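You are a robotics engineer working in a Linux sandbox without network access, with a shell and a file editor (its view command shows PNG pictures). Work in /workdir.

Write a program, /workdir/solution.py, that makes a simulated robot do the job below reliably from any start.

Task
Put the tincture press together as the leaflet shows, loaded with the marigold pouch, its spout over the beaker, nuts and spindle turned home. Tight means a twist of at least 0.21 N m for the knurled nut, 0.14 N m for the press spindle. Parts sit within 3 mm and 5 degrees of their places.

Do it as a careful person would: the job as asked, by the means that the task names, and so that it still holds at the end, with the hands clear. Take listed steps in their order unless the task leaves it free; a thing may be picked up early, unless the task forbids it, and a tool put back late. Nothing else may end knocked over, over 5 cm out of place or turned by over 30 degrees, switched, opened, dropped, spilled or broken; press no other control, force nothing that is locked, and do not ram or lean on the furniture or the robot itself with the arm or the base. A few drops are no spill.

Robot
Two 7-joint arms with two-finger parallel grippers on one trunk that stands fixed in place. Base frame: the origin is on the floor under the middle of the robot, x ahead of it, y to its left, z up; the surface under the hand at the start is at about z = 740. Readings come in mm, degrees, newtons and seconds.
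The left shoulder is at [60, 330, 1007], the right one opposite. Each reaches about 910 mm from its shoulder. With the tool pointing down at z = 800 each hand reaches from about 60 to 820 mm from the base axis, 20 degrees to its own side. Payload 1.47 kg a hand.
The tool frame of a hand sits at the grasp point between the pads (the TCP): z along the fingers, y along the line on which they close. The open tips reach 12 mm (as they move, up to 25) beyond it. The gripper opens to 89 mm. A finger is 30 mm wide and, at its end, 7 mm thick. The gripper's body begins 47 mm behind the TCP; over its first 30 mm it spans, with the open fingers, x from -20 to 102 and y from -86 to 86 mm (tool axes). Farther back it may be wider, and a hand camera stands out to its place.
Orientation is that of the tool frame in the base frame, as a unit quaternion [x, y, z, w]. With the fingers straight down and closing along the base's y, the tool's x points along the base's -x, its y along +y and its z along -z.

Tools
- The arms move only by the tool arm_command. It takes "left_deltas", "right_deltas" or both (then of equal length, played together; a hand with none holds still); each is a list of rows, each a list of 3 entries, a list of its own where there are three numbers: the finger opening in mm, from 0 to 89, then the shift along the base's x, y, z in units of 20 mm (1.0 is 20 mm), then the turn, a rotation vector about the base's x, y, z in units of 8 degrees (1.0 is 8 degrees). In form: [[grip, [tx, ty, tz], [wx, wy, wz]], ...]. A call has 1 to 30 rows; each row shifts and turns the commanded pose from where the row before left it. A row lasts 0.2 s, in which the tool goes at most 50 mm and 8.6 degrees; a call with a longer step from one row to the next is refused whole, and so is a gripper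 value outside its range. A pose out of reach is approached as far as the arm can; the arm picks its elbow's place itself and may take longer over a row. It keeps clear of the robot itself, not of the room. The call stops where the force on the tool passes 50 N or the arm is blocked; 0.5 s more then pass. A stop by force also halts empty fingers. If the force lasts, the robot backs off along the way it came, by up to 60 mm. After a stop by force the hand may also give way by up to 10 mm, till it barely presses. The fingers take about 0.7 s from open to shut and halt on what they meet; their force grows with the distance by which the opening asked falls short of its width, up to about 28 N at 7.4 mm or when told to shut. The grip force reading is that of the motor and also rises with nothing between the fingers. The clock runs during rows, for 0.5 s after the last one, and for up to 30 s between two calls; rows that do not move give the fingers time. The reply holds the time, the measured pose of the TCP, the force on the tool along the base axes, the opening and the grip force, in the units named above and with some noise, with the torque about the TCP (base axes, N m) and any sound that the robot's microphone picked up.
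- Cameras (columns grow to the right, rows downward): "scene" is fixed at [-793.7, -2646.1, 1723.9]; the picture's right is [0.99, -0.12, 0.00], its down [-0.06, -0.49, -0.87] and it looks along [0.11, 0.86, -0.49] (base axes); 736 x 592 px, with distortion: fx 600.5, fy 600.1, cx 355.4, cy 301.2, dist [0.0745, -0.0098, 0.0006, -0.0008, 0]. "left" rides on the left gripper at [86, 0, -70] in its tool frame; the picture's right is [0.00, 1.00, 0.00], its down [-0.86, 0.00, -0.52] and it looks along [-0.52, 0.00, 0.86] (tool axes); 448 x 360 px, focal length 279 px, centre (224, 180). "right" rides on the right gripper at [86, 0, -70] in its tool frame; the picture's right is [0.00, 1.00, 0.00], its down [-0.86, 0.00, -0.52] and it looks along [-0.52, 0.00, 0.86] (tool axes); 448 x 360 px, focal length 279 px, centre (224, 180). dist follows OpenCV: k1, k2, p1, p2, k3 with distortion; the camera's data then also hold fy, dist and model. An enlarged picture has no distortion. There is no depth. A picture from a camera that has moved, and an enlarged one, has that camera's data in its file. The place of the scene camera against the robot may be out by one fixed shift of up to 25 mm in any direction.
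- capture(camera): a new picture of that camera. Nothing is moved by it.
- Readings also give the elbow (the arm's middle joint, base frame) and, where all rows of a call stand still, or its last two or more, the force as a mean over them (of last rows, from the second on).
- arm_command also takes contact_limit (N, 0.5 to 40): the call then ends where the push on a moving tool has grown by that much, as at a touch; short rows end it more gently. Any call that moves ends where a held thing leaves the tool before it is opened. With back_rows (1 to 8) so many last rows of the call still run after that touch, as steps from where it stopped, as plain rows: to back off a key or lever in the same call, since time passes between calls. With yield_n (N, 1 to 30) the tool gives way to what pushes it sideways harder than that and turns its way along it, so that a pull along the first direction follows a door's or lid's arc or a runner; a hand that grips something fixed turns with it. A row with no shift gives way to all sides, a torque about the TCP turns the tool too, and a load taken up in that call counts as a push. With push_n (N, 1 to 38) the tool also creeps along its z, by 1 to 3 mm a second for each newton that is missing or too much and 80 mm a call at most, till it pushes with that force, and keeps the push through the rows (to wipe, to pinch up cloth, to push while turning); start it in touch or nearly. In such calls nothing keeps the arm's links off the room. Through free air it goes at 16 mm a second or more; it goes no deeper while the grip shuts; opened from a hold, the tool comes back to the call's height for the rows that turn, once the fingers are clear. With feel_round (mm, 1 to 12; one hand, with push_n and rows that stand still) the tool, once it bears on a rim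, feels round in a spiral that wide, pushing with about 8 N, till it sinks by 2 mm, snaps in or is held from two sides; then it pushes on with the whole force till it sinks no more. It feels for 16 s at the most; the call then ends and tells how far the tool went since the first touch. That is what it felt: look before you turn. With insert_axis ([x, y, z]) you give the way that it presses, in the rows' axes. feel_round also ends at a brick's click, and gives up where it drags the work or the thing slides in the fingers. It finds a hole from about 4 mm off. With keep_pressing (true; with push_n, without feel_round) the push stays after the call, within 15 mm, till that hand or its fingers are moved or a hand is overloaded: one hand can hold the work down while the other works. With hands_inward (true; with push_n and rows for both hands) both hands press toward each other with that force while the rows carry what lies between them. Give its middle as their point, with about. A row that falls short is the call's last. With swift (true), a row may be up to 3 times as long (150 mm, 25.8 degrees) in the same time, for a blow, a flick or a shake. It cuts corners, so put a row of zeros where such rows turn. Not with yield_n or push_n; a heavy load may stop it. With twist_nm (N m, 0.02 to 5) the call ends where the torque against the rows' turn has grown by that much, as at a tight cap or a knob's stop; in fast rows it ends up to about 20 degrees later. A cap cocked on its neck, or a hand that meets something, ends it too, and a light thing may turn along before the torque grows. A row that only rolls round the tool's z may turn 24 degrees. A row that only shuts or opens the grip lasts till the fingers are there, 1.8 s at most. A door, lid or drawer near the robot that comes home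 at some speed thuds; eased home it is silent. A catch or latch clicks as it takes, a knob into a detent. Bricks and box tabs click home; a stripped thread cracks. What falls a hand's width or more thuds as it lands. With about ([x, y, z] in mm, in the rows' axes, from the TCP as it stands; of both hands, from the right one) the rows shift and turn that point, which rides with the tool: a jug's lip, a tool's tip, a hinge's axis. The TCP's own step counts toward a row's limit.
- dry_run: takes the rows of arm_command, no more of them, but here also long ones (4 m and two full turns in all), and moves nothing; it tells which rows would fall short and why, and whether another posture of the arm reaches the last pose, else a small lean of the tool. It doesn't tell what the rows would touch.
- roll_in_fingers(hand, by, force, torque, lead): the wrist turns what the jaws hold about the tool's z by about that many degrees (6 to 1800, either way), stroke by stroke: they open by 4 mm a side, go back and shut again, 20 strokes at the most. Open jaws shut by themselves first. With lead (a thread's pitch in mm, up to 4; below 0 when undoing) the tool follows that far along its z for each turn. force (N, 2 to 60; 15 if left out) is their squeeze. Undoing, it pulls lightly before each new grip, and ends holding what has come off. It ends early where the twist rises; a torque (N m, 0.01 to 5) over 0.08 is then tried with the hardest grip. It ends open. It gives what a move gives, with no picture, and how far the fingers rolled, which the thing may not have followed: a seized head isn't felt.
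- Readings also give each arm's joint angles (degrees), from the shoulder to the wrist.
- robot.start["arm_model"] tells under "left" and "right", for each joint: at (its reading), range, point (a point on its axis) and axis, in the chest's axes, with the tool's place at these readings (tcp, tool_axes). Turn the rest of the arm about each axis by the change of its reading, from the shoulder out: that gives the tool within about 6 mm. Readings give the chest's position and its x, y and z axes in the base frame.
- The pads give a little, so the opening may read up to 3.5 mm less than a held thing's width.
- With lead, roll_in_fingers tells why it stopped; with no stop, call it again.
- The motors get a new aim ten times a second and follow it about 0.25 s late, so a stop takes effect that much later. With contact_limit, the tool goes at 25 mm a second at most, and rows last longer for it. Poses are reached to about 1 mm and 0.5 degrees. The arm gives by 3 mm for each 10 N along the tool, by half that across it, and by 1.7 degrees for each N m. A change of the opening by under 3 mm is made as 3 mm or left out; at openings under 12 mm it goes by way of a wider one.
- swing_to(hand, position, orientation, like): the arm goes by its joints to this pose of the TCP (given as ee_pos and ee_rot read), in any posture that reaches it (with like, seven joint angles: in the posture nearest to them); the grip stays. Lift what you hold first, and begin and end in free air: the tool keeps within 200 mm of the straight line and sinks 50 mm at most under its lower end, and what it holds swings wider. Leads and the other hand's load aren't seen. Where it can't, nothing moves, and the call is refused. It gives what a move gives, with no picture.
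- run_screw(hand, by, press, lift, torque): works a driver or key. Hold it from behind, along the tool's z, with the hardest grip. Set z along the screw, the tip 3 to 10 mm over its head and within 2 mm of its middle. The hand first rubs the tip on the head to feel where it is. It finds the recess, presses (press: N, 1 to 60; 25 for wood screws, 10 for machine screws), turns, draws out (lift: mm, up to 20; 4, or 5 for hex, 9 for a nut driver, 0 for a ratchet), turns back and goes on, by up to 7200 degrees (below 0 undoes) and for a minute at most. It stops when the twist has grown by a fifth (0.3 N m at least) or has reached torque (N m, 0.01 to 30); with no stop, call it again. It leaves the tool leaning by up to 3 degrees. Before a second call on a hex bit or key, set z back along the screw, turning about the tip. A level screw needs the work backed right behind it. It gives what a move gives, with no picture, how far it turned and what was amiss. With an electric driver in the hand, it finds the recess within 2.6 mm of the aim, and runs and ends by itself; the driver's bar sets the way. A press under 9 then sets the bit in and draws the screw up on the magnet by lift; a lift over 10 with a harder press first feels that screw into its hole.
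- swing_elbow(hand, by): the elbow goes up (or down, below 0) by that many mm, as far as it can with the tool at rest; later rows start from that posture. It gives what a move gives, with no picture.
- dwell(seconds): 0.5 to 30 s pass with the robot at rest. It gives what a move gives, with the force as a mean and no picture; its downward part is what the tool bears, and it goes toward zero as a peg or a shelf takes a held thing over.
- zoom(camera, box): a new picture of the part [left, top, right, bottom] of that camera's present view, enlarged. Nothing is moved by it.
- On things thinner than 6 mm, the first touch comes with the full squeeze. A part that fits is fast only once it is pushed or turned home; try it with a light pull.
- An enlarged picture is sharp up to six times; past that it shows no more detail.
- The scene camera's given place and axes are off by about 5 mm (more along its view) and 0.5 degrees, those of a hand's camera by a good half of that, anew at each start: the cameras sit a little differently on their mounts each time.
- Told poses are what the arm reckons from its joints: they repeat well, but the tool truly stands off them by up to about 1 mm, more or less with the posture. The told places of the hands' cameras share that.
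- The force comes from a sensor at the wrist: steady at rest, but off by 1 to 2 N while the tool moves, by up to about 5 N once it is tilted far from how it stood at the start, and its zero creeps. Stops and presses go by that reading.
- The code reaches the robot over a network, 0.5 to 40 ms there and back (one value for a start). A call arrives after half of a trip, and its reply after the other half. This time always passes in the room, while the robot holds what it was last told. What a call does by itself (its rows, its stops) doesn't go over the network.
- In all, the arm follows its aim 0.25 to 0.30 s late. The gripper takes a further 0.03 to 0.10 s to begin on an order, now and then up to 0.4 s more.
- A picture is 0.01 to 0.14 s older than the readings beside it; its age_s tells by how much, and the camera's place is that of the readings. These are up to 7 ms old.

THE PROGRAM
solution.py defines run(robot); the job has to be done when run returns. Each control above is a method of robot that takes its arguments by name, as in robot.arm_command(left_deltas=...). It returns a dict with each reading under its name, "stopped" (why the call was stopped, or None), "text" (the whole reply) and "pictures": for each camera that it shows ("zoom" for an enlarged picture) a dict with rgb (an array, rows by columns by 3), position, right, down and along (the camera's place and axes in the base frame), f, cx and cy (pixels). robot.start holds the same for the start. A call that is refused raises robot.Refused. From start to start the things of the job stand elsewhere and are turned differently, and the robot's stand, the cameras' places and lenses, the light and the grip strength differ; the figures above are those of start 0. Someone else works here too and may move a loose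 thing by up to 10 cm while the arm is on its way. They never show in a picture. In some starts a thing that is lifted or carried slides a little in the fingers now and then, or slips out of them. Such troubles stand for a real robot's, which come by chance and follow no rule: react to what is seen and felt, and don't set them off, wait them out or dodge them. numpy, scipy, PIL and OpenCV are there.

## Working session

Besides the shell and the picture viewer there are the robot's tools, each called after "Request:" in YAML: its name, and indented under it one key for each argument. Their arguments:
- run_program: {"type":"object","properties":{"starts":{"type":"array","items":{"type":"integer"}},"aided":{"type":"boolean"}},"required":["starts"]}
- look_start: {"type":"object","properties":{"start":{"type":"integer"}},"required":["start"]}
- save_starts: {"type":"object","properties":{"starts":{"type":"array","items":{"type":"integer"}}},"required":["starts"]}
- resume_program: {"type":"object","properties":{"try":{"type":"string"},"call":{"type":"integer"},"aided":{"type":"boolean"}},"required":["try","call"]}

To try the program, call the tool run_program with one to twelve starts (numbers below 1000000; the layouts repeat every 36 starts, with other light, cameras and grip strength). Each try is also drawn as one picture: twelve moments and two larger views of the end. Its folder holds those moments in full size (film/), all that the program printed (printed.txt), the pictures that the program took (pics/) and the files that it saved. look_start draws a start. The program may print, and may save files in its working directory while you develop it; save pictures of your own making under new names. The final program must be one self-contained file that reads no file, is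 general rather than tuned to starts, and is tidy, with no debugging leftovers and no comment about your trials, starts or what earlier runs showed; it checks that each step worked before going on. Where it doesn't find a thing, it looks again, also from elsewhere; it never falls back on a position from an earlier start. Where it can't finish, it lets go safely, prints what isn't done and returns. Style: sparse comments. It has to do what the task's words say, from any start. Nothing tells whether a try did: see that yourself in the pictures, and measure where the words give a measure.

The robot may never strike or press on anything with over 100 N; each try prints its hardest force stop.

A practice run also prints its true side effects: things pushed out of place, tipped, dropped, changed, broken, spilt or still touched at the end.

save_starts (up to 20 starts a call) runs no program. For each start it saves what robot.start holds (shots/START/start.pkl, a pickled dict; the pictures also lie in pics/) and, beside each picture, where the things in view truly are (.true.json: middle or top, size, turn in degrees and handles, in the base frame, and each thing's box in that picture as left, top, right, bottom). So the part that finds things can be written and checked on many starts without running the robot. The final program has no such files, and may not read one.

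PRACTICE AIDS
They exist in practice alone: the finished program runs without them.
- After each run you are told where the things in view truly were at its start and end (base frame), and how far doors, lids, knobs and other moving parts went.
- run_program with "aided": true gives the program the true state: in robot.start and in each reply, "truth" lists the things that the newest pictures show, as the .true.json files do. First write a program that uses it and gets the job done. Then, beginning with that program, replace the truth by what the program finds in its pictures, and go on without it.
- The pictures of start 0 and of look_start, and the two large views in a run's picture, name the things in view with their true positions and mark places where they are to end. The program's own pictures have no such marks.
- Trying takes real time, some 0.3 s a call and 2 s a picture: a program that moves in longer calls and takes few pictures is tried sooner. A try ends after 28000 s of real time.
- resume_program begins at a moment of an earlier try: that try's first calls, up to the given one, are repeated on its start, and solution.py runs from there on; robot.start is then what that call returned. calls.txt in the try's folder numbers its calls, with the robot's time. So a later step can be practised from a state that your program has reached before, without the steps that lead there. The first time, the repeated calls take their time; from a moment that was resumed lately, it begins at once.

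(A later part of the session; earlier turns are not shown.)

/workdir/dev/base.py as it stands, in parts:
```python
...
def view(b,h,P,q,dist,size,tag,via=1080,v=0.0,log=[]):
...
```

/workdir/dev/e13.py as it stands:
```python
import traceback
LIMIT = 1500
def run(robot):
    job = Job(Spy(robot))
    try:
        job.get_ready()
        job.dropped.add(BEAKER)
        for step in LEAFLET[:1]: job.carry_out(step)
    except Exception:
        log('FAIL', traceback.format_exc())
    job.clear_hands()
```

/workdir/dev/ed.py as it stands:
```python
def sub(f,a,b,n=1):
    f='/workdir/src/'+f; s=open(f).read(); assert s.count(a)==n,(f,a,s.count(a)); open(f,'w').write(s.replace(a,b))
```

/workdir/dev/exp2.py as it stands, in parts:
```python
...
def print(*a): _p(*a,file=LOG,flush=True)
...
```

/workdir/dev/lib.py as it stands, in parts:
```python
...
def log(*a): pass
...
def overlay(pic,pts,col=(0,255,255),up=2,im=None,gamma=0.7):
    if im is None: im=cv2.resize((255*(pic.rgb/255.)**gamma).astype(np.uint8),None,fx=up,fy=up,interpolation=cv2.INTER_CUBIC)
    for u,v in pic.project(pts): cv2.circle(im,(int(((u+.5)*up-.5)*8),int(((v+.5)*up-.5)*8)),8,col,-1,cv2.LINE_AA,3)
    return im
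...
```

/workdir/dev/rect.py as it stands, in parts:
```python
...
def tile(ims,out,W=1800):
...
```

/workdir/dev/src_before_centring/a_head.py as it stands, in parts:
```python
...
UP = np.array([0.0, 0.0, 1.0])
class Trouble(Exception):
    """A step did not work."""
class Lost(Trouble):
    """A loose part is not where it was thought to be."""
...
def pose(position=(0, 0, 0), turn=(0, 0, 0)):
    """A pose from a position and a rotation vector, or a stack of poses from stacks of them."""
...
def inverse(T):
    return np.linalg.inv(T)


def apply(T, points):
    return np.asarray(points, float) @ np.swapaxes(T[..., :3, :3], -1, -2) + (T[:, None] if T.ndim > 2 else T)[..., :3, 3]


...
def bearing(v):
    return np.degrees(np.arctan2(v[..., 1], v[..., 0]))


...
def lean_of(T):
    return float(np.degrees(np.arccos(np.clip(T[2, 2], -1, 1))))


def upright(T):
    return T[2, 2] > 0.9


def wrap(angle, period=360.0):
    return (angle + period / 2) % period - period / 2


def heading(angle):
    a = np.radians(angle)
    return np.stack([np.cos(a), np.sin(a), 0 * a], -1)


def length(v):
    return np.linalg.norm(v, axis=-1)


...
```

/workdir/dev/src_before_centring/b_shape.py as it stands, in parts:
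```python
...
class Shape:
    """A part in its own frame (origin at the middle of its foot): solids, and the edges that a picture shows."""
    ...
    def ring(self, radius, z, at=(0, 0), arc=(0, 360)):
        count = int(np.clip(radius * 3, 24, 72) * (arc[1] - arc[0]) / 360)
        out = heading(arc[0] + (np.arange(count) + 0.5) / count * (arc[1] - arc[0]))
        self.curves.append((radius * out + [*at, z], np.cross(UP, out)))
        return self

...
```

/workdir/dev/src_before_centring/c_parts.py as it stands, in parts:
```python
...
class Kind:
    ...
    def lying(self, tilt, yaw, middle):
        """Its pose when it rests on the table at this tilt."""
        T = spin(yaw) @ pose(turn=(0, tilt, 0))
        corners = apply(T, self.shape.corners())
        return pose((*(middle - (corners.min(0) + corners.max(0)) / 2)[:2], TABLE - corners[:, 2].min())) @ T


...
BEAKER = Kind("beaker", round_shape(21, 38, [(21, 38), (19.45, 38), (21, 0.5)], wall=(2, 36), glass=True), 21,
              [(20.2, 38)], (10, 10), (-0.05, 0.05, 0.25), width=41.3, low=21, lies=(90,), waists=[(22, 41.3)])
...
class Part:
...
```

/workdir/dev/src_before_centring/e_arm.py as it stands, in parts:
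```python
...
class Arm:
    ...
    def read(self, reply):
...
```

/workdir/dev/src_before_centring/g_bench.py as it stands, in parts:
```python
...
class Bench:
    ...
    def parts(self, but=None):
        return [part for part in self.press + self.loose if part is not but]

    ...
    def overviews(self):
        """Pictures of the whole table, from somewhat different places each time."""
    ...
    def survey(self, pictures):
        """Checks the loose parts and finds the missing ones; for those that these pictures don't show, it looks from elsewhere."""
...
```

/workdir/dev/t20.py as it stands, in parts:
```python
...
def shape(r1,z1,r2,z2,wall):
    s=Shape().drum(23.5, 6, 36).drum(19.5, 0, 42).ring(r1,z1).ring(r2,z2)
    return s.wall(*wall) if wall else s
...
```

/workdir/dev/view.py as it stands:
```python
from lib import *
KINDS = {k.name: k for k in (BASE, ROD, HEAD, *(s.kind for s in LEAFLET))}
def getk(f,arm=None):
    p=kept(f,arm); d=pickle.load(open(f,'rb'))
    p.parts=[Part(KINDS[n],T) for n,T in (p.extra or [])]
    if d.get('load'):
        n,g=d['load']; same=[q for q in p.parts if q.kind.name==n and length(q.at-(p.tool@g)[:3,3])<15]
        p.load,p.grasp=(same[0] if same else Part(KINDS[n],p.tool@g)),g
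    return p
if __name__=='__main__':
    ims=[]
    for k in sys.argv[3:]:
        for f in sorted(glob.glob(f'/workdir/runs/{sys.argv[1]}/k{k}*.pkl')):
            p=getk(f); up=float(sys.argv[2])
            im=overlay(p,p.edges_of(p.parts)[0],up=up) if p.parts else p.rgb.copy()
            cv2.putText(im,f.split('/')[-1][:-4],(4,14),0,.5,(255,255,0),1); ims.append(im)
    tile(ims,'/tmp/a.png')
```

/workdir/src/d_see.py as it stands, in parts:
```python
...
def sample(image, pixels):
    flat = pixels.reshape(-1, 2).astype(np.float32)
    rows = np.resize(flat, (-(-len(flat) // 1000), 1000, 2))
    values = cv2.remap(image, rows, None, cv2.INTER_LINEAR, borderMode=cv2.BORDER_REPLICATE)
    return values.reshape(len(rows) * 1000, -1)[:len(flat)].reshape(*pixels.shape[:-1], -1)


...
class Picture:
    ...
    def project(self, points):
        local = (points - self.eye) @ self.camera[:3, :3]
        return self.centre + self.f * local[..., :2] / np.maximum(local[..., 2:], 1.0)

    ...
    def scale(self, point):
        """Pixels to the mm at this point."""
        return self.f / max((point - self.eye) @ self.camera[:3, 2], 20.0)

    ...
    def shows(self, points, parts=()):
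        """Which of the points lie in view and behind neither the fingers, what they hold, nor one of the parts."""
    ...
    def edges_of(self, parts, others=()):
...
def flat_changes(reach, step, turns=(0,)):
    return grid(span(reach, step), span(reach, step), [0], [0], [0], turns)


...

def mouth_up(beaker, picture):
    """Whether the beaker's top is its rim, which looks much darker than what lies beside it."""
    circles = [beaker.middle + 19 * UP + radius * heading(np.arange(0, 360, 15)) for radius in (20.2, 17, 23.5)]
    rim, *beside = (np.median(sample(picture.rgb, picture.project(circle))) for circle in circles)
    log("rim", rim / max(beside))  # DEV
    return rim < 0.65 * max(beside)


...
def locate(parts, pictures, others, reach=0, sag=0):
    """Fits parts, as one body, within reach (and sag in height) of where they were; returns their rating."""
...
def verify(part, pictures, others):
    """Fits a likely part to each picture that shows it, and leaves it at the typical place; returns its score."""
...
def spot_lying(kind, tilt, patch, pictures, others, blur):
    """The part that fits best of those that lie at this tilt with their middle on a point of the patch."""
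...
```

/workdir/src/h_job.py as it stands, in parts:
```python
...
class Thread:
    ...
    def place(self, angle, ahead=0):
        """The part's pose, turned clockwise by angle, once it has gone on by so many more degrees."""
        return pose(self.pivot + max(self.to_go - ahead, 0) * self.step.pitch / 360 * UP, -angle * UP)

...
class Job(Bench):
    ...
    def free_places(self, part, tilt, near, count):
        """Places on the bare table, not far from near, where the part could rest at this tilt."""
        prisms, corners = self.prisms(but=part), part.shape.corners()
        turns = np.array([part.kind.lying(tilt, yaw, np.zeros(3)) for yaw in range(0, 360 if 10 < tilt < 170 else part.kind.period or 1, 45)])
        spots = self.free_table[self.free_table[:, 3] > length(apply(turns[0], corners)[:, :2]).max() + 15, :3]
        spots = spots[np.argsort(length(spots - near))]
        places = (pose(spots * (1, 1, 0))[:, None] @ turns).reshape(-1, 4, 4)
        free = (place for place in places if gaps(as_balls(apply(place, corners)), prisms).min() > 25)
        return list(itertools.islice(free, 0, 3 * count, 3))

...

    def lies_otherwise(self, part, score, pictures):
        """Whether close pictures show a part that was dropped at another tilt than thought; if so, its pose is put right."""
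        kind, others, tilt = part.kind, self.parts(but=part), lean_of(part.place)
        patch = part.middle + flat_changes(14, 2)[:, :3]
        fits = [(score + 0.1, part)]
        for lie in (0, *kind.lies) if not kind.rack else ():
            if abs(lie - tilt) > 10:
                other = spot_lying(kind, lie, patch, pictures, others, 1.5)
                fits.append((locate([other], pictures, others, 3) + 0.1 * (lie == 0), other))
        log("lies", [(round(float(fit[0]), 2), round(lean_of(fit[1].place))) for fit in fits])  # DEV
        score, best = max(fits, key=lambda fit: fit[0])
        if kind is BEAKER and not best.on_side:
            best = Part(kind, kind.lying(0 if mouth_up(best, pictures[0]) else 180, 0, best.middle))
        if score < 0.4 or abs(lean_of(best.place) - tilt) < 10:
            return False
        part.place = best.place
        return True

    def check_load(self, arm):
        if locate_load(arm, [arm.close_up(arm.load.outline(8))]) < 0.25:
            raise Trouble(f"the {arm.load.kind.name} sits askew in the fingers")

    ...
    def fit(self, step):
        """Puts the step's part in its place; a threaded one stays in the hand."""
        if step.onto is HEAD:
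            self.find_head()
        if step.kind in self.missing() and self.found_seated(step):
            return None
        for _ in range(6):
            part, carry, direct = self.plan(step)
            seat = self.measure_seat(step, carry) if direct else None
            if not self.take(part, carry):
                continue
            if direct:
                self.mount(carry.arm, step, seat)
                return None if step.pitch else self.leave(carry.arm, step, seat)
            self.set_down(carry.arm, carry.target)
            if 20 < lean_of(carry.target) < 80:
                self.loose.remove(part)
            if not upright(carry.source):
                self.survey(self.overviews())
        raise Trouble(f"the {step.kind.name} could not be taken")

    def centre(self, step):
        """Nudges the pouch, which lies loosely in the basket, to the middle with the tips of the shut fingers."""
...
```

View /tmp/a.png

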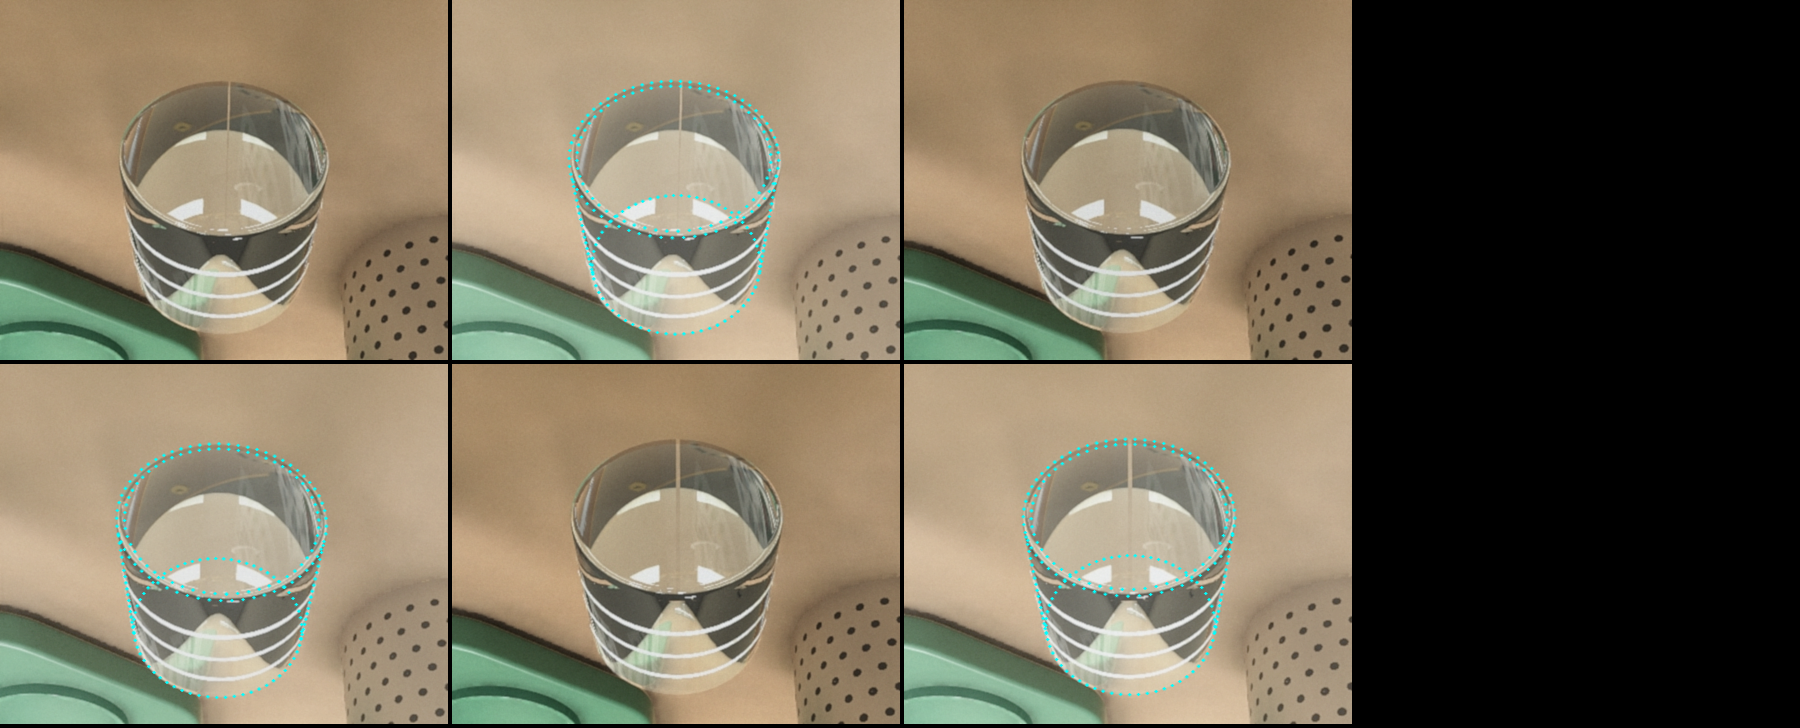

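```bash
cd /workdir/dev && python - <<'EOF'
from view import *
import re
ims=[]
def add(f,label):
    p=getk(f); im=p.rgb.copy(); cv2.putText(im,label,(4,14),0,.5,(255,255,0),1); ims.append(im)
for n in (121,127):
    add(glob.glob(f'/workdir/runs/049_start38/k*_{n}_hover.pkl')[0],'down hover')
add(sorted(glob.glob('/workdir/runs/049_start38/k014*'))[0],'down low')
add(sorted(glob.glob('/workdir/runs/049_start38/k026*'))[0],'lying low')
add(glob.glob('/workdir/runs/045_start38/k*_539_hover.pkl')[0],'up hover')
add(glob.glob('/workdir/runs/045_start38/k*_545_load.pkl')[0],'up load')
add(glob.glob('/workdir/runs/045_start38/k*_630_load.pkl')[0],'down load')
add(sorted(glob.glob('/workdir/runs/049_start38/k027*'))[0],'lying load')
tile(ims,'/tmp/a.png')
EOF
```

```text
(no output)
```

View /tmp/a.png

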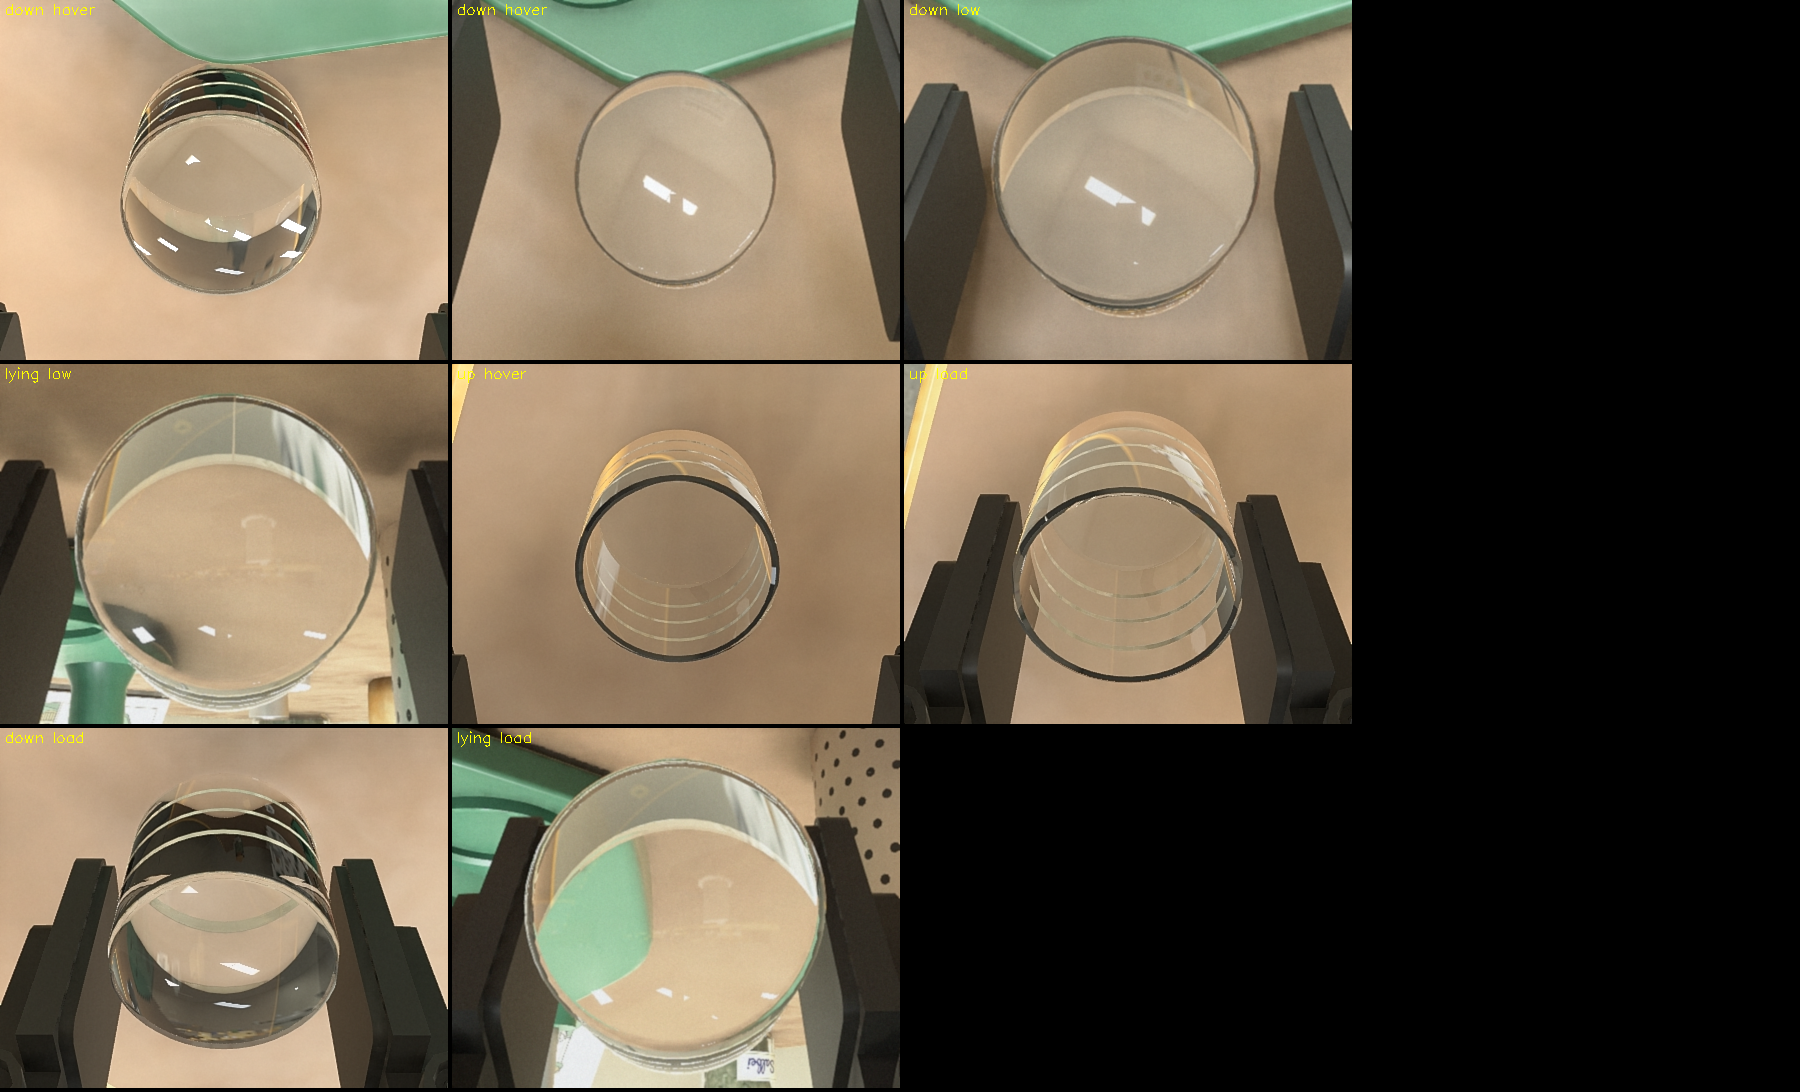

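```bash
cd /workdir/dev && cat > /tmp/ed3.py <<'EOF'
from ed import sub
sub('d_see.py', '''def mouth_up(beaker, picture):
    """Whether the beaker's top is its rim, which looks much darker than what lies beside it."""
    circles = [beaker.middle + 19 * UP + radius * heading(np.arange(0, 360, 15)) for radius in (20.2, 17, 23.5)]
    rim, *beside = (np.median(sample(picture.rgb, picture.project(circle))) for circle in circles)
    log("rim", rim / max(beside))  # DEV
    return rim < 0.65 * max(beside)
''', '''def ends_mixed_up(beaker, picture):
    """Whether the end that faces the camera is the other one: the rim looks much darker than its surroundings, the bottom doesn't."""
    mouth = apply(inverse(beaker.place), picture.eye)[2] > 19
    circles = [apply(beaker.place, 38 * mouth * UP + radius * heading(np.arange(0, 360, 15))) for radius in (20.2, 17, 23.5)]
    ring, *beside = (np.median(sample(picture.rgb, picture.project(circle))) for circle in circles)
    log("rim", mouth, ring / max(beside), apply(inverse(beaker.place), picture.eye))  # DEV
    return (ring < 0.65 * max(beside)) != mouth
''')
sub('h_job.py', '''        if kind is BEAKER and not best.on_side:
            best = Part(kind, kind.lying(0 if mouth_up(best, pictures[0]) else 180, 0, best.middle))
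        if score < 0.4 or abs(lean_of(best.place) - tilt) < 10:
            return False
''', '''        if kind is BEAKER and ends_mixed_up(best, pictures[0]):
            best = Part(kind, best.place @ pose(38 * UP, (180, 0, 0)))
        if score < 0.4 or best.place[:3, 2] @ part.place[:3, 2] > 0.98:
            return False
''')
EOF
PYTHONPATH=. python /tmp/ed3.py; sed -n 1,40p lib.py | head -40; python - <<'EOF'
from view import *
import lib
for l in open('/workdir/runs/049_start38/log.txt'):
    if 'hover beaker' in l:
        n=l[1:].split()[0]; p=getk(glob.glob(f'/workdir/runs/049_start38/k*_{n}_hover.pkl')[0]); b=p.parts[0]
        mouth = apply(inverse(b.place), p.eye)[2] > 19
        v=[np.median(sample(p.rgb,p.project(apply(b.place,38*mouth*UP+r*heading(np.arange(0,360,15)))))) for r in (17,20.2,23.5)]
        print(n, round(lean_of(b.place)), mouth, round(v[1]/max(v[0],v[2]),2), end=' | ')
EOF
```

```text
import glob,pickle,sys
sys.path.insert(0,'/workdir/dev')
for _f in sorted(glob.glob('/workdir/src/*.py')): exec(compile(open(_f).read(),_f,'exec'))
from rect import tile
def log(*a): pass
def keep(*a): pass
def off(p): return ""
np.set_printoptions(suppress=True,precision=2,linewidth=170)
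def loadpic(f,mount=None):
    d=pickle.load(open(f,'rb')); T=np.eye(4); T[:3,:3]=Rotation.from_quat(d['ee_rot']).as_matrix(); T[:3,3]=d['ee_pos']
    return Picture(d,T,d['gap'],mount)
def overlay(pic,pts,col=(0,255,255),up=2,im=None,gamma=0.7):
    if im is None: im=cv2.resize((255*(pic.rgb/255.)**gamma).astype(np.uint8),None,fx=up,fy=up,interpolation=cv2.INTER_CUBIC)
    for u,v in pic.project(pts): cv2.circle(im,(int(((u+.5)*up-.5)*8),int(((v+.5)*up-.5)*8)),8,col,-1,cv2.LINE_AA,3)
    return im
def loadmosaic(f,mount=None):
    d=pickle.load(open(f,'rb')); T=np.eye(4); T[:3,:3]=Rotation.from_quat(d['ee_rot']).as_matrix(); T[:3,3]=d['ee_pos']
    d['rgb']=np.vstack([np.hstack([cv2.imdecode(t['rgb'],1) for t in r]) for r in d['tiles']])
    return Picture(d,T,d['gap'],mount)
class FakeArm:
    def __init__(s,hand='left'): s.hand=hand; s.mount=np.eye(4); s.table_tint=np.zeros(2); s.tool=np.eye(4); s.gap=89; s.load=s.grasp=None
def kept(f,arm=None):
    d=pickle.load(open(f,'rb'))
    if arm is None: arm=FakeArm(d['hand']); arm.mount=d['mount']; arm.table_tint=d['tint']
    arm.camera=inverse(d['tool'])@d['told']; arm.gap=d['gap']; t=d['told']; arm.tool=d['tool']
    p=Picture(dict(rgb=cv2.imdecode(d['png'],1),f=d['f'],cx=d['centre'][0]+.5,cy=d['centre'][1]+.5,right=t[:3,0],down=t[:3,1],along=t[:3,2],position=t[:3,3]),arm)
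    p.gap0=d['gap']; p.extra=d.get('extra'); return p
def vec(T): return np.r_[T[:3,3],Rotation.from_matrix(T[:3,:3]).as_rotvec(degrees=True)]
121 0 True 0.94 | 127 180 False 0.79 | 206 90 True 1.02 | 294 0 True 0.92 | 300 180 False 0.78 | 438 90 True 0.99 | 530 0 True 0.9 | 536 180 False 0.77 | 615 90 True 0.94 | 702 0 True 0.87 | 708 180 False 0.76 | 909 90 True 0.97 | 997 0 True 0.9 | 1003 180 False 0.8 | 1083 90 True 0.91 | 1172 0 True 0.96 | 1178 180 False 0.77 | 1257 90 True 1.02 | 1346 0 True 0.91 | 1352 180 False 0.77 | 1432 90 True 1.0 | 1521 0 True 0.95 | 1527 180 False 0.78 | 1604 90 True 1.01 | 1612 180 False 1.01 | 1617 90 True 0.95 | 1684 90 True 0.92 | 1690 180 False 1.03 | 1695 90 True 0.96 | 1763 90 True 0.95 | 1832 90 True 0.41 | 1838 90 True 0.31 | 1928 0 True 0.85 | 1934 180 False 0.36 | 1948 0 True 0.46 | 
```

```bash
cd /workdir/dev && grep -E "PLAN|rim|lies|TROUBLE|SURVEY|hover|LEFT|FAIL|spotted beaker" ../runs/049_start38/log.txt | cut -c1-210 | tail -42; python - <<'EOF'
from view import *
ims=[]
for n in (1612,1690,1832,1838,1928,1934):
    f=glob.glob(f'/workdir/runs/049_start38/k*_{n}_hover.pkl')[0]
    p=getk(f)
    im=overlay(p,p.edges_of(p.parts)[0],up=1); cv2.putText(im,str(n),(4,14),0,.5,(255,255,0),1); ims.append(im)
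tile(ims,'/tmp/a.png')
EOF
```

```text
[1617 1856s rt1257] lies [(0.2, 90), (0.18, 0)]
[1617 1856s rt1257] TROUBLE Lost('the beaker is not where it was') [array([ 340.1,  409.7, 1129.4]), array([452.3, 163.7, 838. ])] [([477.0, 184.0, 761.0], 90)]
[1679 1888s rt1284] spotted beaker 0.59 [474.02 182.29 761.  ] -174.21 90.0
[1679 1888s rt1284] SURVEY missing [] odd {'small beaker': ([477.0, 184.0, 761.0], 90, 80.0)}
[1679 1888s rt1285] PLAN beaker RELAY 527.08 right 41.3 [-174.21   -0.      0.  ] [-20.  60.  -0.] [474.02 182.29 761.  ] [500.  140.  750.5] 90.0 30.0
[1684 1898s rt1290] hover beaker 0.29 [-9.24  2.89  0.  ] LYING err [-31.2   0.2   0. ] tilt 90/90.0 yaw 80.0/-177 centre [477.0, 184.0, 761.0]
[1684 1898s rt1290] lies [(0.39, 90), (0.44, 0)]
[1684 1898s rt1290] rim 0.99
[1684 1898s rt1291] PLAN beaker RELAY 576.56 right 41.3 [-10.  60.   0.] [-50. -45.  -0.] [459.09 183.86 778.  ] [500.   -60.   768.34] 180.0 75.0
[1690 1912s rt1299] hover beaker 0.2 [ 4.27 -5.46  0.  ] LYING err [-13.6  -5.6  -2. ] tilt 90/180.0 yaw 80.0/0 centre [477.0, 184.0, 761.0]
[1690 1912s rt1300] lies [(0.3, 180), (0.26, 0), (0.6, 90)]
[1690 1912s rt1300] PLAN beaker RELAY 526.53 right 41.3 [-180.  -30.   -0.] [-20.  60.  -0.] [475.33 184.73 761.  ] [500.   140.   748.45] 90.0 0.0
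[1695 1923s rt1306] hover beaker 0.24 [10.64 -1.68  0.  ] LYING err [-10.    0.2   0. ] tilt 90/90.0 yaw 80.0/177 centre [477.0, 184.0, 761.0]
[1695 1923s rt1306] lies [(0.34, 90), (0.26, 0)]
[1695 1923s rt1306] TROUBLE Lost('the beaker is not where it was') [array([ 339.9,  410.4, 1130.4]), array([450.5, 184.5, 837.6])] [([477.0, 184.0, 761.0], 90)]
[1757 1955s rt1333] spotted beaker 0.64 [477.19 175.25 761.  ] -180.0 90.0
[1757 1955s rt1333] SURVEY missing [] odd {'small beaker': ([477.0, 184.0, 761.0], 90, 80.0)}
[1757 1955s rt1334] PLAN beaker RELAY 526.65 right 41.3 [-180.  -30.    0.] [-20.  60.  -0.] [477.19 175.25 761.  ] [500.   140.   748.45] 90.0 0.0
[1763 1966s rt1341] hover beaker 0.27 [8.73 7.42 0.  ] LYING err [-10.    0.7   0. ] tilt 90/90.0 yaw 80.0/174 centre [477.0, 184.0, 761.0]
[1763 1966s rt1341] lies [(0.37, 90), (0.34, 0)]
[1763 1966s rt1341] TROUBLE Lost('the beaker is not where it was') [array([ 339.9,  410.1, 1130.2]), array([452.2, 174.9, 837.7])] [([477.0, 184.0, 761.0], 90)]
[1826 2001s rt1374] spotted beaker 0.66 [483.11 180.85 761.  ] -179.91 90.0
[1826 2001s rt1374] SURVEY missing [] odd {'small beaker': ([477.0, 184.0, 761.0], 90, 80.0)}
[1826 2001s rt1374] PLAN beaker RELAY 526.66 right 41.3 [-179.91  -30.      0.  ] [-20.  60.  -0.] [483.11 180.85 761.  ] [500.   140.   748.45] 90.0 0.0
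[1832 2013s rt1381] hover beaker 0.67 [11.86  1.49  0.  ] LYING err [-0.9  0.6  0. ] tilt 90/90.0 yaw 80.0/173 centre [477.0, 184.0, 761.0]
[1832 2013s rt1381] lies [(0.77, 90), (0.31, 0)]
[1832 2013s rt1382] PLAN beaker RELAY 526.03 right 41.3 [173.3 -30.    0. ] [-20.  60.  -0.] [494.97 182.34 761.  ] [500.   140.   748.45] 90.0 0.0
[1838 2028s rt1390] hover beaker 0.67 [ 0.84 -1.17  0.  ] LYING err [ 0.  -0.1  0. ] tilt 90/90.0 yaw 80.0/172 centre [477.0, 184.0, 761.0]
[1838 2028s rt1390] lies [(0.77, 90), (0.33, 0)]
[1913 2088s rt1450] PLAN beaker direct 7.26 right 41.3 [70.  5.  0.] [0.05 5.   0.  ] [499.72 140.04 748.45] [628.73 -30.22 754.96] 0.0 0.0
[1928 2110s rt1464] hover beaker 0.61 [2.1  1.09 0.  ] ERR [1.8 2.1 8.5] yaw -97.0 tilt 0/0.0 true [500. 139. 740.]
[1928 2110s rt1465] lies [(0.71, 0), (0.29, 90)]
[1928 2110s rt1465] rim 0.83
[1928 2110s rt1465] PLAN beaker RELAY 577.71 right 41.3 [-20.  60.   0.] [120. -45.  -0.] [501.82 141.14 778.  ] [ 580.   -140.    768.34] 180.0 75.0
[1934 2122s rt1473] hover beaker 0.65 [-1.62 -2.02  0.  ] LYING err [0.2 0.1 0. ] tilt 0/180.0 yaw -97.0/0 centre [500.0, 139.0, 759.0]
[1934 2122s rt1474] lies [(0.75, 180), (0.86, 0), (0.28, 90)]
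[1934 2122s rt1474] rim 0.36
[1934 2122s rt1474] PLAN beaker direct 7.36 right 41.3 [70.  5. -0.] [-0.05  5.    0.  ] [500.23 139.12 740.  ] [628.73 -29.8  754.96] 0.0 0.0
[1948 2140s rt1485] hover beaker 0.79 [0.16 0.15 0.  ] ERR [0.4 0.3 0. ] yaw -97.0 tilt 0/0.0 true [500. 139. 740.]
[1948 2140s rt1486] lies [(0.89, 0), (0.31, 90)]
[1948 2140s rt1486] rim 0.45
[1960 2154s rt1502] FAIL Traceback (most recent call last):
```

View /tmp/a.png

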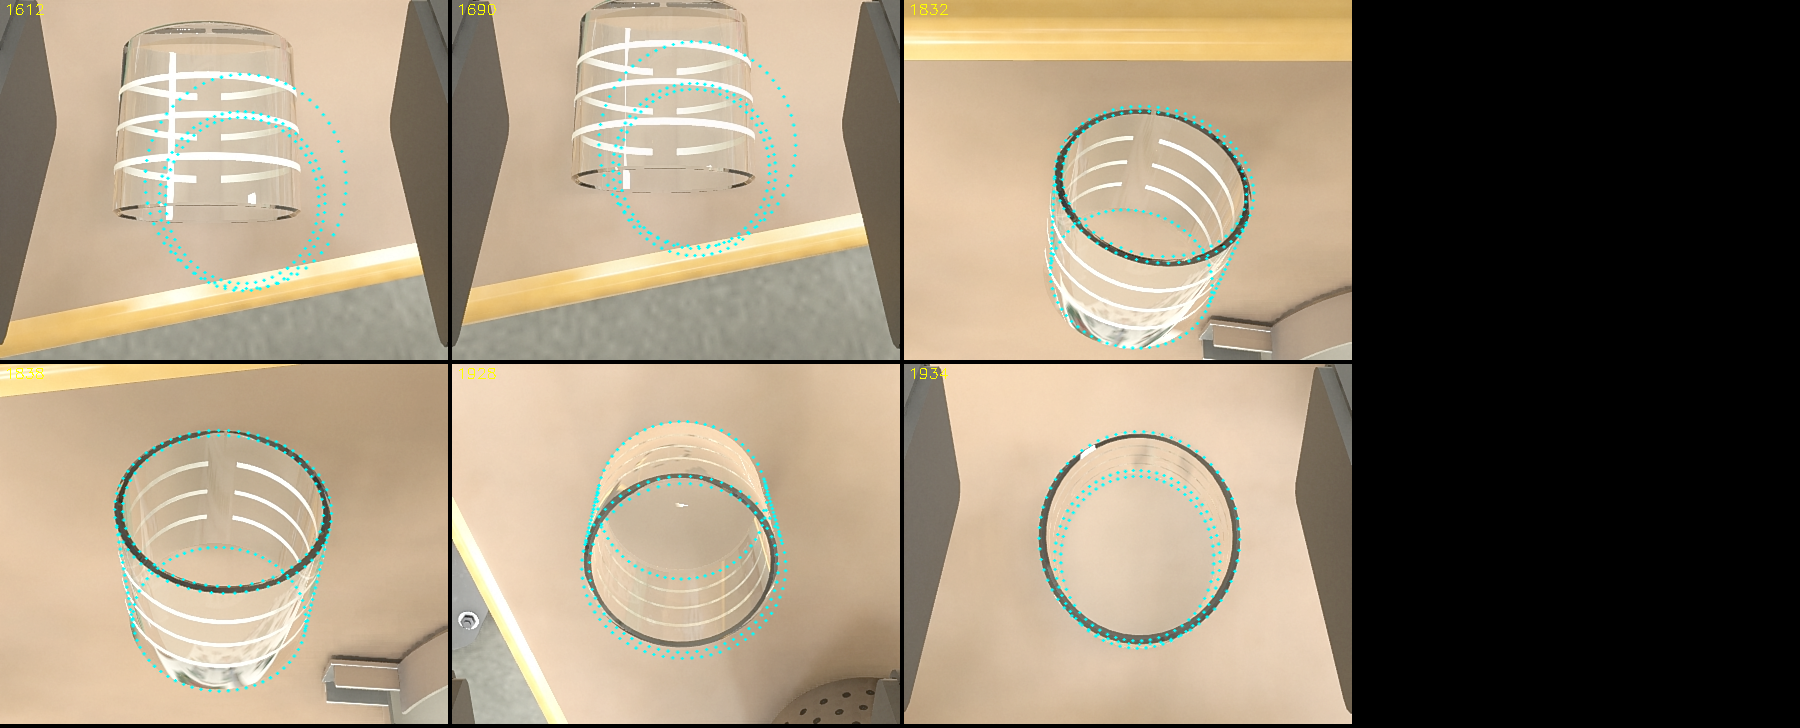

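```bash
cd /workdir/dev && python - <<'EOF'
from view import *
for n in (1838,1832,206):
    p=getk(glob.glob(f'/workdir/runs/049_start38/k*_{n}_hover.pkl')[0]); b=p.parts[0]
    eye=apply(inverse(b.place),p.eye); a=bearing(eye)
    print(n,eye,[ (float(z),int(np.median(sample(p.rgb,p.project(apply(b.place,z*UP+21*heading(a+np.arange(-40,41,5))))).min(1)))) for z in np.arange(2,36,0.5)])
EOF
```

```text
1838 [-92.05   2.16 135.26] [(2.0, 130), (2.5, 128), (3.0, 135), (3.5, 162), (4.0, 171), (4.5, 182), (5.0, 193), (5.5, 203), (6.0, 207), (6.5, 207), (7.0, 204), (7.5, 202), (8.0, 195), (8.5, 198), (9.0, 192), (9.5, 174), (10.0, 176), (10.5, 173), (11.0, 203), (11.5, 247), (12.0, 250), (12.5, 241), (13.0, 190), (13.5, 167), (14.0, 168), (14.5, 167), (15.0, 168), (15.5, 174), (16.0, 186), (16.5, 189), (17.0, 185), (17.5, 177), (18.0, 171), (18.5, 180), (19.0, 179), (19.5, 196), (20.0, 246), (20.5, 247), (21.0, 215), (21.5, 165), (22.0, 162), (22.5, 162), (23.0, 162), (23.5, 162), (24.0, 161), (24.5, 161), (25.0, 160), (25.5, 160), (26.0, 160), (26.5, 160), (27.0, 161), (27.5, 163), (28.0, 199), (28.5, 249), (29.0, 248), (29.5, 202), (30.0, 161), (30.5, 158), (31.0, 157), (31.5, 157), (32.0, 158), (32.5, 158), (33.0, 158), (33.5, 159), (34.0, 159), (34.5, 158), (35.0, 158), (35.5, 158)]
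1832 [-92.78  19.11 144.53] [(2.0, 201), (2.5, 204), (3.0, 190), (3.5, 168), (4.0, 157), (4.5, 177), (5.0, 183), (5.5, 185), (6.0, 182), (6.5, 189), (7.0, 187), (7.5, 182), (8.0, 191), (8.5, 176), (9.0, 180), (9.5, 201), (10.0, 245), (10.5, 248), (11.0, 248), (11.5, 217), (12.0, 201), (12.5, 191), (13.0, 184), (13.5, 180), (14.0, 186), (14.5, 187), (15.0, 194), (15.5, 189), (16.0, 192), (16.5, 185), (17.0, 187), (17.5, 186), (18.0, 195), (18.5, 227), (19.0, 247), (19.5, 247), (20.0, 194), (20.5, 164), (21.0, 163), (21.5, 162), (22.0, 163), (22.5, 162), (23.0, 161), (23.5, 162), (24.0, 161), (24.5, 161), (25.0, 162), (25.5, 161), (26.0, 162), (26.5, 167), (27.0, 229), (27.5, 250), (28.0, 249), (28.5, 213), (29.0, 163), (29.5, 161), (30.0, 160), (30.5, 159), (31.0, 159), (31.5, 159), (32.0, 158), (32.5, 158), (33.0, 159), (33.5, 159), (34.0, 159), (34.5, 159), (35.0, 159), (35.5, 157)]
206 [-95.3   -2.89 137.49] [(2.0, 143), (2.5, 142), (3.0, 140), (3.5, 140), (4.0, 141), (4.5, 140), (5.0, 140), (5.5, 142), (6.0, 141), (6.5, 141), (7.0, 142), (7.5, 152), (8.0, 185), (8.5, 213), (9.0, 216), (9.5, 195), (10.0, 163), (10.5, 146), (11.0, 145), (11.5, 140), (12.0, 145), (12.5, 146), (13.0, 147), (13.5, 147), (14.0, 146), (14.5, 146), (15.0, 147), (15.5, 142), (16.0, 148), (16.5, 190), (17.0, 214), (17.5, 211), (18.0, 177), (18.5, 149), (19.0, 106), (19.5, 81), (20.0, 84), (20.5, 86), (21.0, 86), (21.5, 87), (22.0, 87), (22.5, 79), (23.0, 75), (23.5, 84), (24.0, 110), (24.5, 169), (25.0, 205), (25.5, 218), (26.0, 221), (26.5, 196), (27.0, 122), (27.5, 79), (28.0, 72), (28.5, 72), (29.0, 72), (29.5, 70), (30.0, 71), (30.5, 71), (31.0, 71), (31.5, 71), (32.0, 71), (32.5, 70), (33.0, 66), (33.5, 68), (34.0, 68), (34.5, 69), (35.0, 72), (35.5, 71)]
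```

```bash
cd /workdir/dev && cat > t40.py <<'EOF'
from view import *
import re
from multiprocessing import Pool
D='/workdir/runs/049_start38'
L=open(D+'/log.txt').read().split('\n')
cases=[]
for l in L:
    m=re.match(r"\[(\d+) .*SURVEY.*beaker': \(\[(.*?)\], (\d+), (.*?)\)",l)
    if m and int(m[3])==90 and glob.glob(f'{D}/k*_{m[1]}_survey.pkl'): cases.append(('s',m[1],np.array(eval(m[2])),float(m[4])))
    m=re.match(r"\[(\d+) .*hover beaker.*tilt (\d+)/(\S+) yaw (.*?)/.*centre \[(.*)\]",l)
    if m and (int(m[2])>80) and abs(int(m[2])-float(m[3]))<5: cases.append(('h',m[1],np.array(eval(m[5])),float(m[4])))
def variant(v):
    s=Shape()
    for z in (12.1,20.5,28.9):
        if v==1: s.ring(21,z)
        if v==2: s.ring(21,z-.8).ring(21,z+.8)
    BEAKER.shape.beneath=s if v else None
def one(c):
    kind,n,centre,yaw=c; out=f'{kind} {n}'
    pics=[getk(f) for f in sorted(glob.glob(f'{D}/k*_{n}_{"survey" if kind=="s" else "hover"}.pkl'))]
    for v in range(3):
        variant(v)
        if kind=='s':
            others=[q for q in pics[0].parts if q.kind is not BEAKER]
            patch=np.array([*centre[:2],740])+(2,1,0)+flat_changes(30,5)[:,:3]
            views=sorted(pics,key=lambda view:-view.shows(patch,others).mean()*view.scale(patch[0]))[:2]
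            b=spot_lying(BEAKER,90,patch,views,others,2.5); s=verify(b,pics,others)
        else:
            b=Part(BEAKER,pics[0].parts[0].place); b.place=pose((centre-b.middle)*(1,1,0)+(3,-2,0))@b.place; s=locate([b],pics,[],9)
        out+=f' | {s:.2f} {(b.middle-centre)[:2].round(0)} {wrap(bearing(b.place[:3,2])-yaw-90):.0f} {lean_of(b.place):.0f}'
    return out
with Pool(6) as p: print('\n'.join(p.map(one,cases)))
EOF
python t40.py
```

```text
h 127 | 0.48 [-1. -0.] 147 180 | 0.52 [-0. -0.] 147 180 | 0.53 [-0. -0.] 147 180
s 200 | 0.34 [-2.  1.] 171 90 | 0.39 [-3.  1.] 171 90 | 0.43 [-3. -4.] -178 90
h 206 | 0.59 [2. 1.] -178 90 | 0.52 [2. 1.] 179 90 | 0.49 [2. 1.] 180 90
h 300 | 0.50 [-3. -1.] 163 180 | 0.52 [-3. -1.] 163 180 | 0.53 [-3. -1.] 163 180
s 372 | 0.49 [ 1. -3.] 171 90 | 0.45 [-3. -4.] 177 90 | 0.30 [-23. -18.] -9 90
s 432 | 0.33 [-3. -4.] 177 90 | 0.47 [-3. -4.] -178 90 | 0.33 [-17.  -9.] -3 90
h 438 | 0.61 [1. 0.] -180 90 | 0.53 [1. 1.] 180 90 | 0.48 [2. 2.] -180 90
h 536 | 0.50 [ 0. -1.] 173 180 | 0.53 [-0. -1.] 173 180 | 0.53 [-0. -1.] 173 180
s 609 | 0.43 [-2. -3.] 176 90 | 0.42 [-3. -3.] -179 90 | 0.27 [-23. -19.] -4 90
h 615 | 0.56 [1. 0.] -179 90 | 0.49 [2. 1.] -179 90 | 0.46 [2. 1.] -179 90
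h 708 | 0.50 [-1.  0.] 174 180 | 0.52 [-1.  0.] 174 180 | 0.53 [-1.  0.] 174 180
s 781 | 0.43 [-3. -3.] 175 90 | 0.48 [-3. -4.] -180 90 | 0.36 [-18. -14.] 0 90
s 842 | 0.39 [-4. -4.] -179 90 | 0.48 [-4. -3.] -180 90 | 0.33 [-12. -10.] -179 90
s 903 | 0.37 [-4. -4.] -179 90 | 0.41 [-3. -3.] -179 90 | 0.32 [-13. -13.] -173 90
h 909 | 0.57 [0. 0.] -180 90 | 0.49 [1. 1.] -180 90 | 0.47 [2. 1.] -180 90
h 1003 | 0.50 [ 0. -0.] 176 180 | 0.52 [ 0. -0.] 176 180 | 0.53 [ 0. -0.] 176 180
s 1076 | 0.45 [-3. -3.] 175 90 | 0.49 [-4. -3.] -180 90 | 0.37 [-18. -15.] 1 90
h 1083 | 0.58 [1. 1.] 179 90 | 0.50 [2. 2.] 179 90 | 0.48 [2. 2.] 179 90
h 1178 | 0.50 [ 0. -1.] 173 180 | 0.53 [ 0. -1.] 173 180 | 0.54 [ 0. -1.] 173 180
s 1251 | 0.39 [-3. -3.] 175 90 | 0.42 [-3. -3.] -180 90 | 0.38 [-12. -10.] -179 90
h 1257 | 0.62 [0. 1.] 180 90 | 0.54 [1. 1.] 180 90 | 0.50 [1. 2.] -180 90
h 1352 | 0.49 [ 0. -0.] 172 180 | 0.52 [-0. -0.] 172 180 | 0.53 [-0. -0.] 172 180
s 1425 | 0.44 [-2.  1.] 180 90 | 0.50 [-4. -4.] -180 90 | 0.36 [-18. -15.] 1 90
h 1432 | 0.60 [1. 0.] -180 90 | 0.50 [2. 1.] -180 90 | 0.47 [2. 1.] -180 90
h 1527 | 0.50 [-0. -1.] 174 180 | 0.53 [-0. -1.] 174 180 | 0.54 [-0. -1.] 174 180
s 1599 | 0.55 [-13.   1.] 15 90 | 0.51 [-22.   6.] 16 90 | 0.42 [-28.  11.] 10 90
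h 1604 | 0.62 [-0.  0.] 2 90 | 0.60 [-0.  0.] 2 90 | 0.60 [ 0. -0.] 2 90
h 1617 | 0.61 [1. 1.] 7 90 | 0.60 [-0.  1.] 7 90 | 0.55 [-0.  1.] 10 90
s 1679 | 0.59 [-23.  -4.] 16 90 | 0.38 [-28.   1.] 10 90 | 0.42 [-28.   2.] 10 90
h 1684 | 0.45 [0. 1.] 7 90 | 0.49 [0. 0.] 6 90 | 0.49 [0. 0.] 6 90
h 1695 | 0.69 [1. 0.] 2 90 | 0.66 [ 0. -0.] 3 90 | 0.58 [-7.  1.] 3 90
s 1757 | 0.64 [-19.  -4.] 10 90 | 0.39 [-22.   1.] 10 90 | 0.39 [-22.   1.] 10 90
h 1763 | 0.70 [ 0. -0.] 1 90 | 0.67 [-0. -0.] 1 90 | 0.58 [-8.  1.] 1 90
s 1826 | 0.66 [-13.  -3.] 10 90 | 0.58 [-21.   1.] 11 90 | 0.49 [-29.   6.] 10 90
h 1832 | 0.69 [-0.  0.] 2 90 | 0.66 [-0. -0.] 2 90 | 0.65 [ 0. -1.] 0 90
h 1838 | 0.67 [-0. -0.] 1 90 | 0.64 [-0. -0.] 1 90 | 0.63 [ 0. -0.] 1 90
```

```bash
cd /workdir/dev && python - <<'EOF'
import re
s=open('/workdir/src/h_job.py').read()
a=s.index('    def lies_otherwise'); b=s.index('    def check_load')
s=s[:a]+'''    def lies_otherwise(self, part, score, pictures):
        """Whether close pictures show that a part that was dropped lies otherwise than thought; if so, its pose is put right."""
        kind, others = part.kind, self.parts(but=part)
        patch = part.middle + flat_changes(14, 2)[:, :3]
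        fits = [(score, part)]
        for tilt in (0, *kind.lies) if not kind.rack else ():
            if abs(tilt - lean_of(part.place)) > 10 or (tilt and score < 0.35):
                other = spot_lying(kind, tilt, patch, pictures, others, 1.5)
                fits.append((locate([other], pictures, others, 3), other))
        log("lies", [(round(float(fit[0]), 2), round(lean_of(fit[1].place))) for fit in fits])  # DEV
        score, best = max(fits, key=lambda fit: fit[0] + 0.1 * (fit[1] is part or upright(fit[1].place)))
        if kind is BEAKER and ends_mixed_up(best, pictures[0]):
            best = Part(kind, best.place @ pose(38 * UP, (180, 0, 0)))
        if score < 0.4 or best is part:
            return False
        part.place = best.place
        return True

'''+s[b:]
open('/workdir/src/h_job.py','w').write(s)
from ed import sub
sub('h_job.py','''            if 20 < lean_of(carry.target) < 80:
                self.loose.remove(part)
            if not upright(carry.source):
                self.survey(self.overviews())
        raise Trouble(f"the {step.kind.name} could not be taken")''','''            if not upright(carry.source):
                if lean_of(carry.target) < 80 and not step.kind.rack:
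                    self.loose.remove(part)
                self.survey(self.overviews())
        raise Lost(f"the {step.kind.name} could not be taken")''')
sub('h_job.py','''        spots = self.free_table[self.free_table[:, 3] > length(apply(turns[0], corners)[:, :2]).max() + 15, :3]
''','''        room = length(apply(turns[0], corners)[:, :2]).max() + (15 if upright(part.place) else 40)
        spots = self.free_table[self.free_table[:, 3] > room, :3]
''')
EOF
cd .. && sed -i 's/^LIMIT = 1500/LIMIT = 900/' dev/e13.py && dev/build.sh dev/e13.py
```

```text
1972 solution.py
```

Request:
resume_program:
  try: "045_start38"
  call: 547
  aided: true

```text
start 38: the program ran to its end; ended at 1302 s after 867 calls; force stops 0; side effects: none; picture: runs/050_start38/film.png
truly, at the start (base frame, mm): small beaker middle [502.0, -93.0, 759.0], turned 104.0 degrees; juice pan middle [574.0, 269.0, 750.0], turned -14.0 degrees; drain plate middle [843.0, -86.0, 746.0], turned -37.0 degrees; press basket middle [522.0, 42.0, 771.0], turned -83.0 degrees; marigold pouch middle [769.0, 346.0, 761.0], turned -152.0 degrees; pressing plate middle [779.0, 201.0, 752.0], turned -157.0 degrees; spacer tube middle [738.0, -205.0, 804.0], turned -90.0 degrees; spacer tube middle [738.0, -260.0, 804.0], turned -90.0 degrees; crossbar middle [836.0, -251.0, 752.0], turned 108.0 degrees; handwheel middle [631.0, -268.0, 750.0], turned 105.0 degrees; knurled nut middle [760.0, -401.0, 748.0], turned 165.0 degrees; knurled nut middle [473.0, -231.0, 748.0], turned -130.0 degrees; press spindle middle [738.0, -330.0, 802.0], turned -90.0 degrees
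truly, at the end (base frame, mm): small beaker middle [580.0, -84.0, 759.0], turned 123.0 degrees; juice pan middle [574.0, 269.0, 750.0], turned -14.0 degrees; drain plate middle [843.0, -86.0, 746.0], turned -37.0 degrees; press basket middle [522.0, 42.0, 771.0], turned -83.0 degrees; marigold pouch middle [739.0, 284.0, 761.0], turned -152.0 degrees; pressing plate middle [779.0, 201.0, 752.0], turned -157.0 degrees; spacer tube middle [738.0, -205.0, 804.0], turned -90.0 degrees; spacer tube middle [738.0, -260.0, 804.0], turned -90.0 degrees; crossbar middle [836.0, -251.0, 752.0], turned 108.0 degrees; handwheel middle [631.0, -268.0, 750.0], turned 105.0 degrees; knurled nut middle [760.0, -401.0, 748.0], turned 165.0 degrees; knurled nut middle [473.0, -231.0, 748.0], turned -130.0 degrees; press spindle middle [738.0, -330.0, 802.0], turned -90.0 degrees
```

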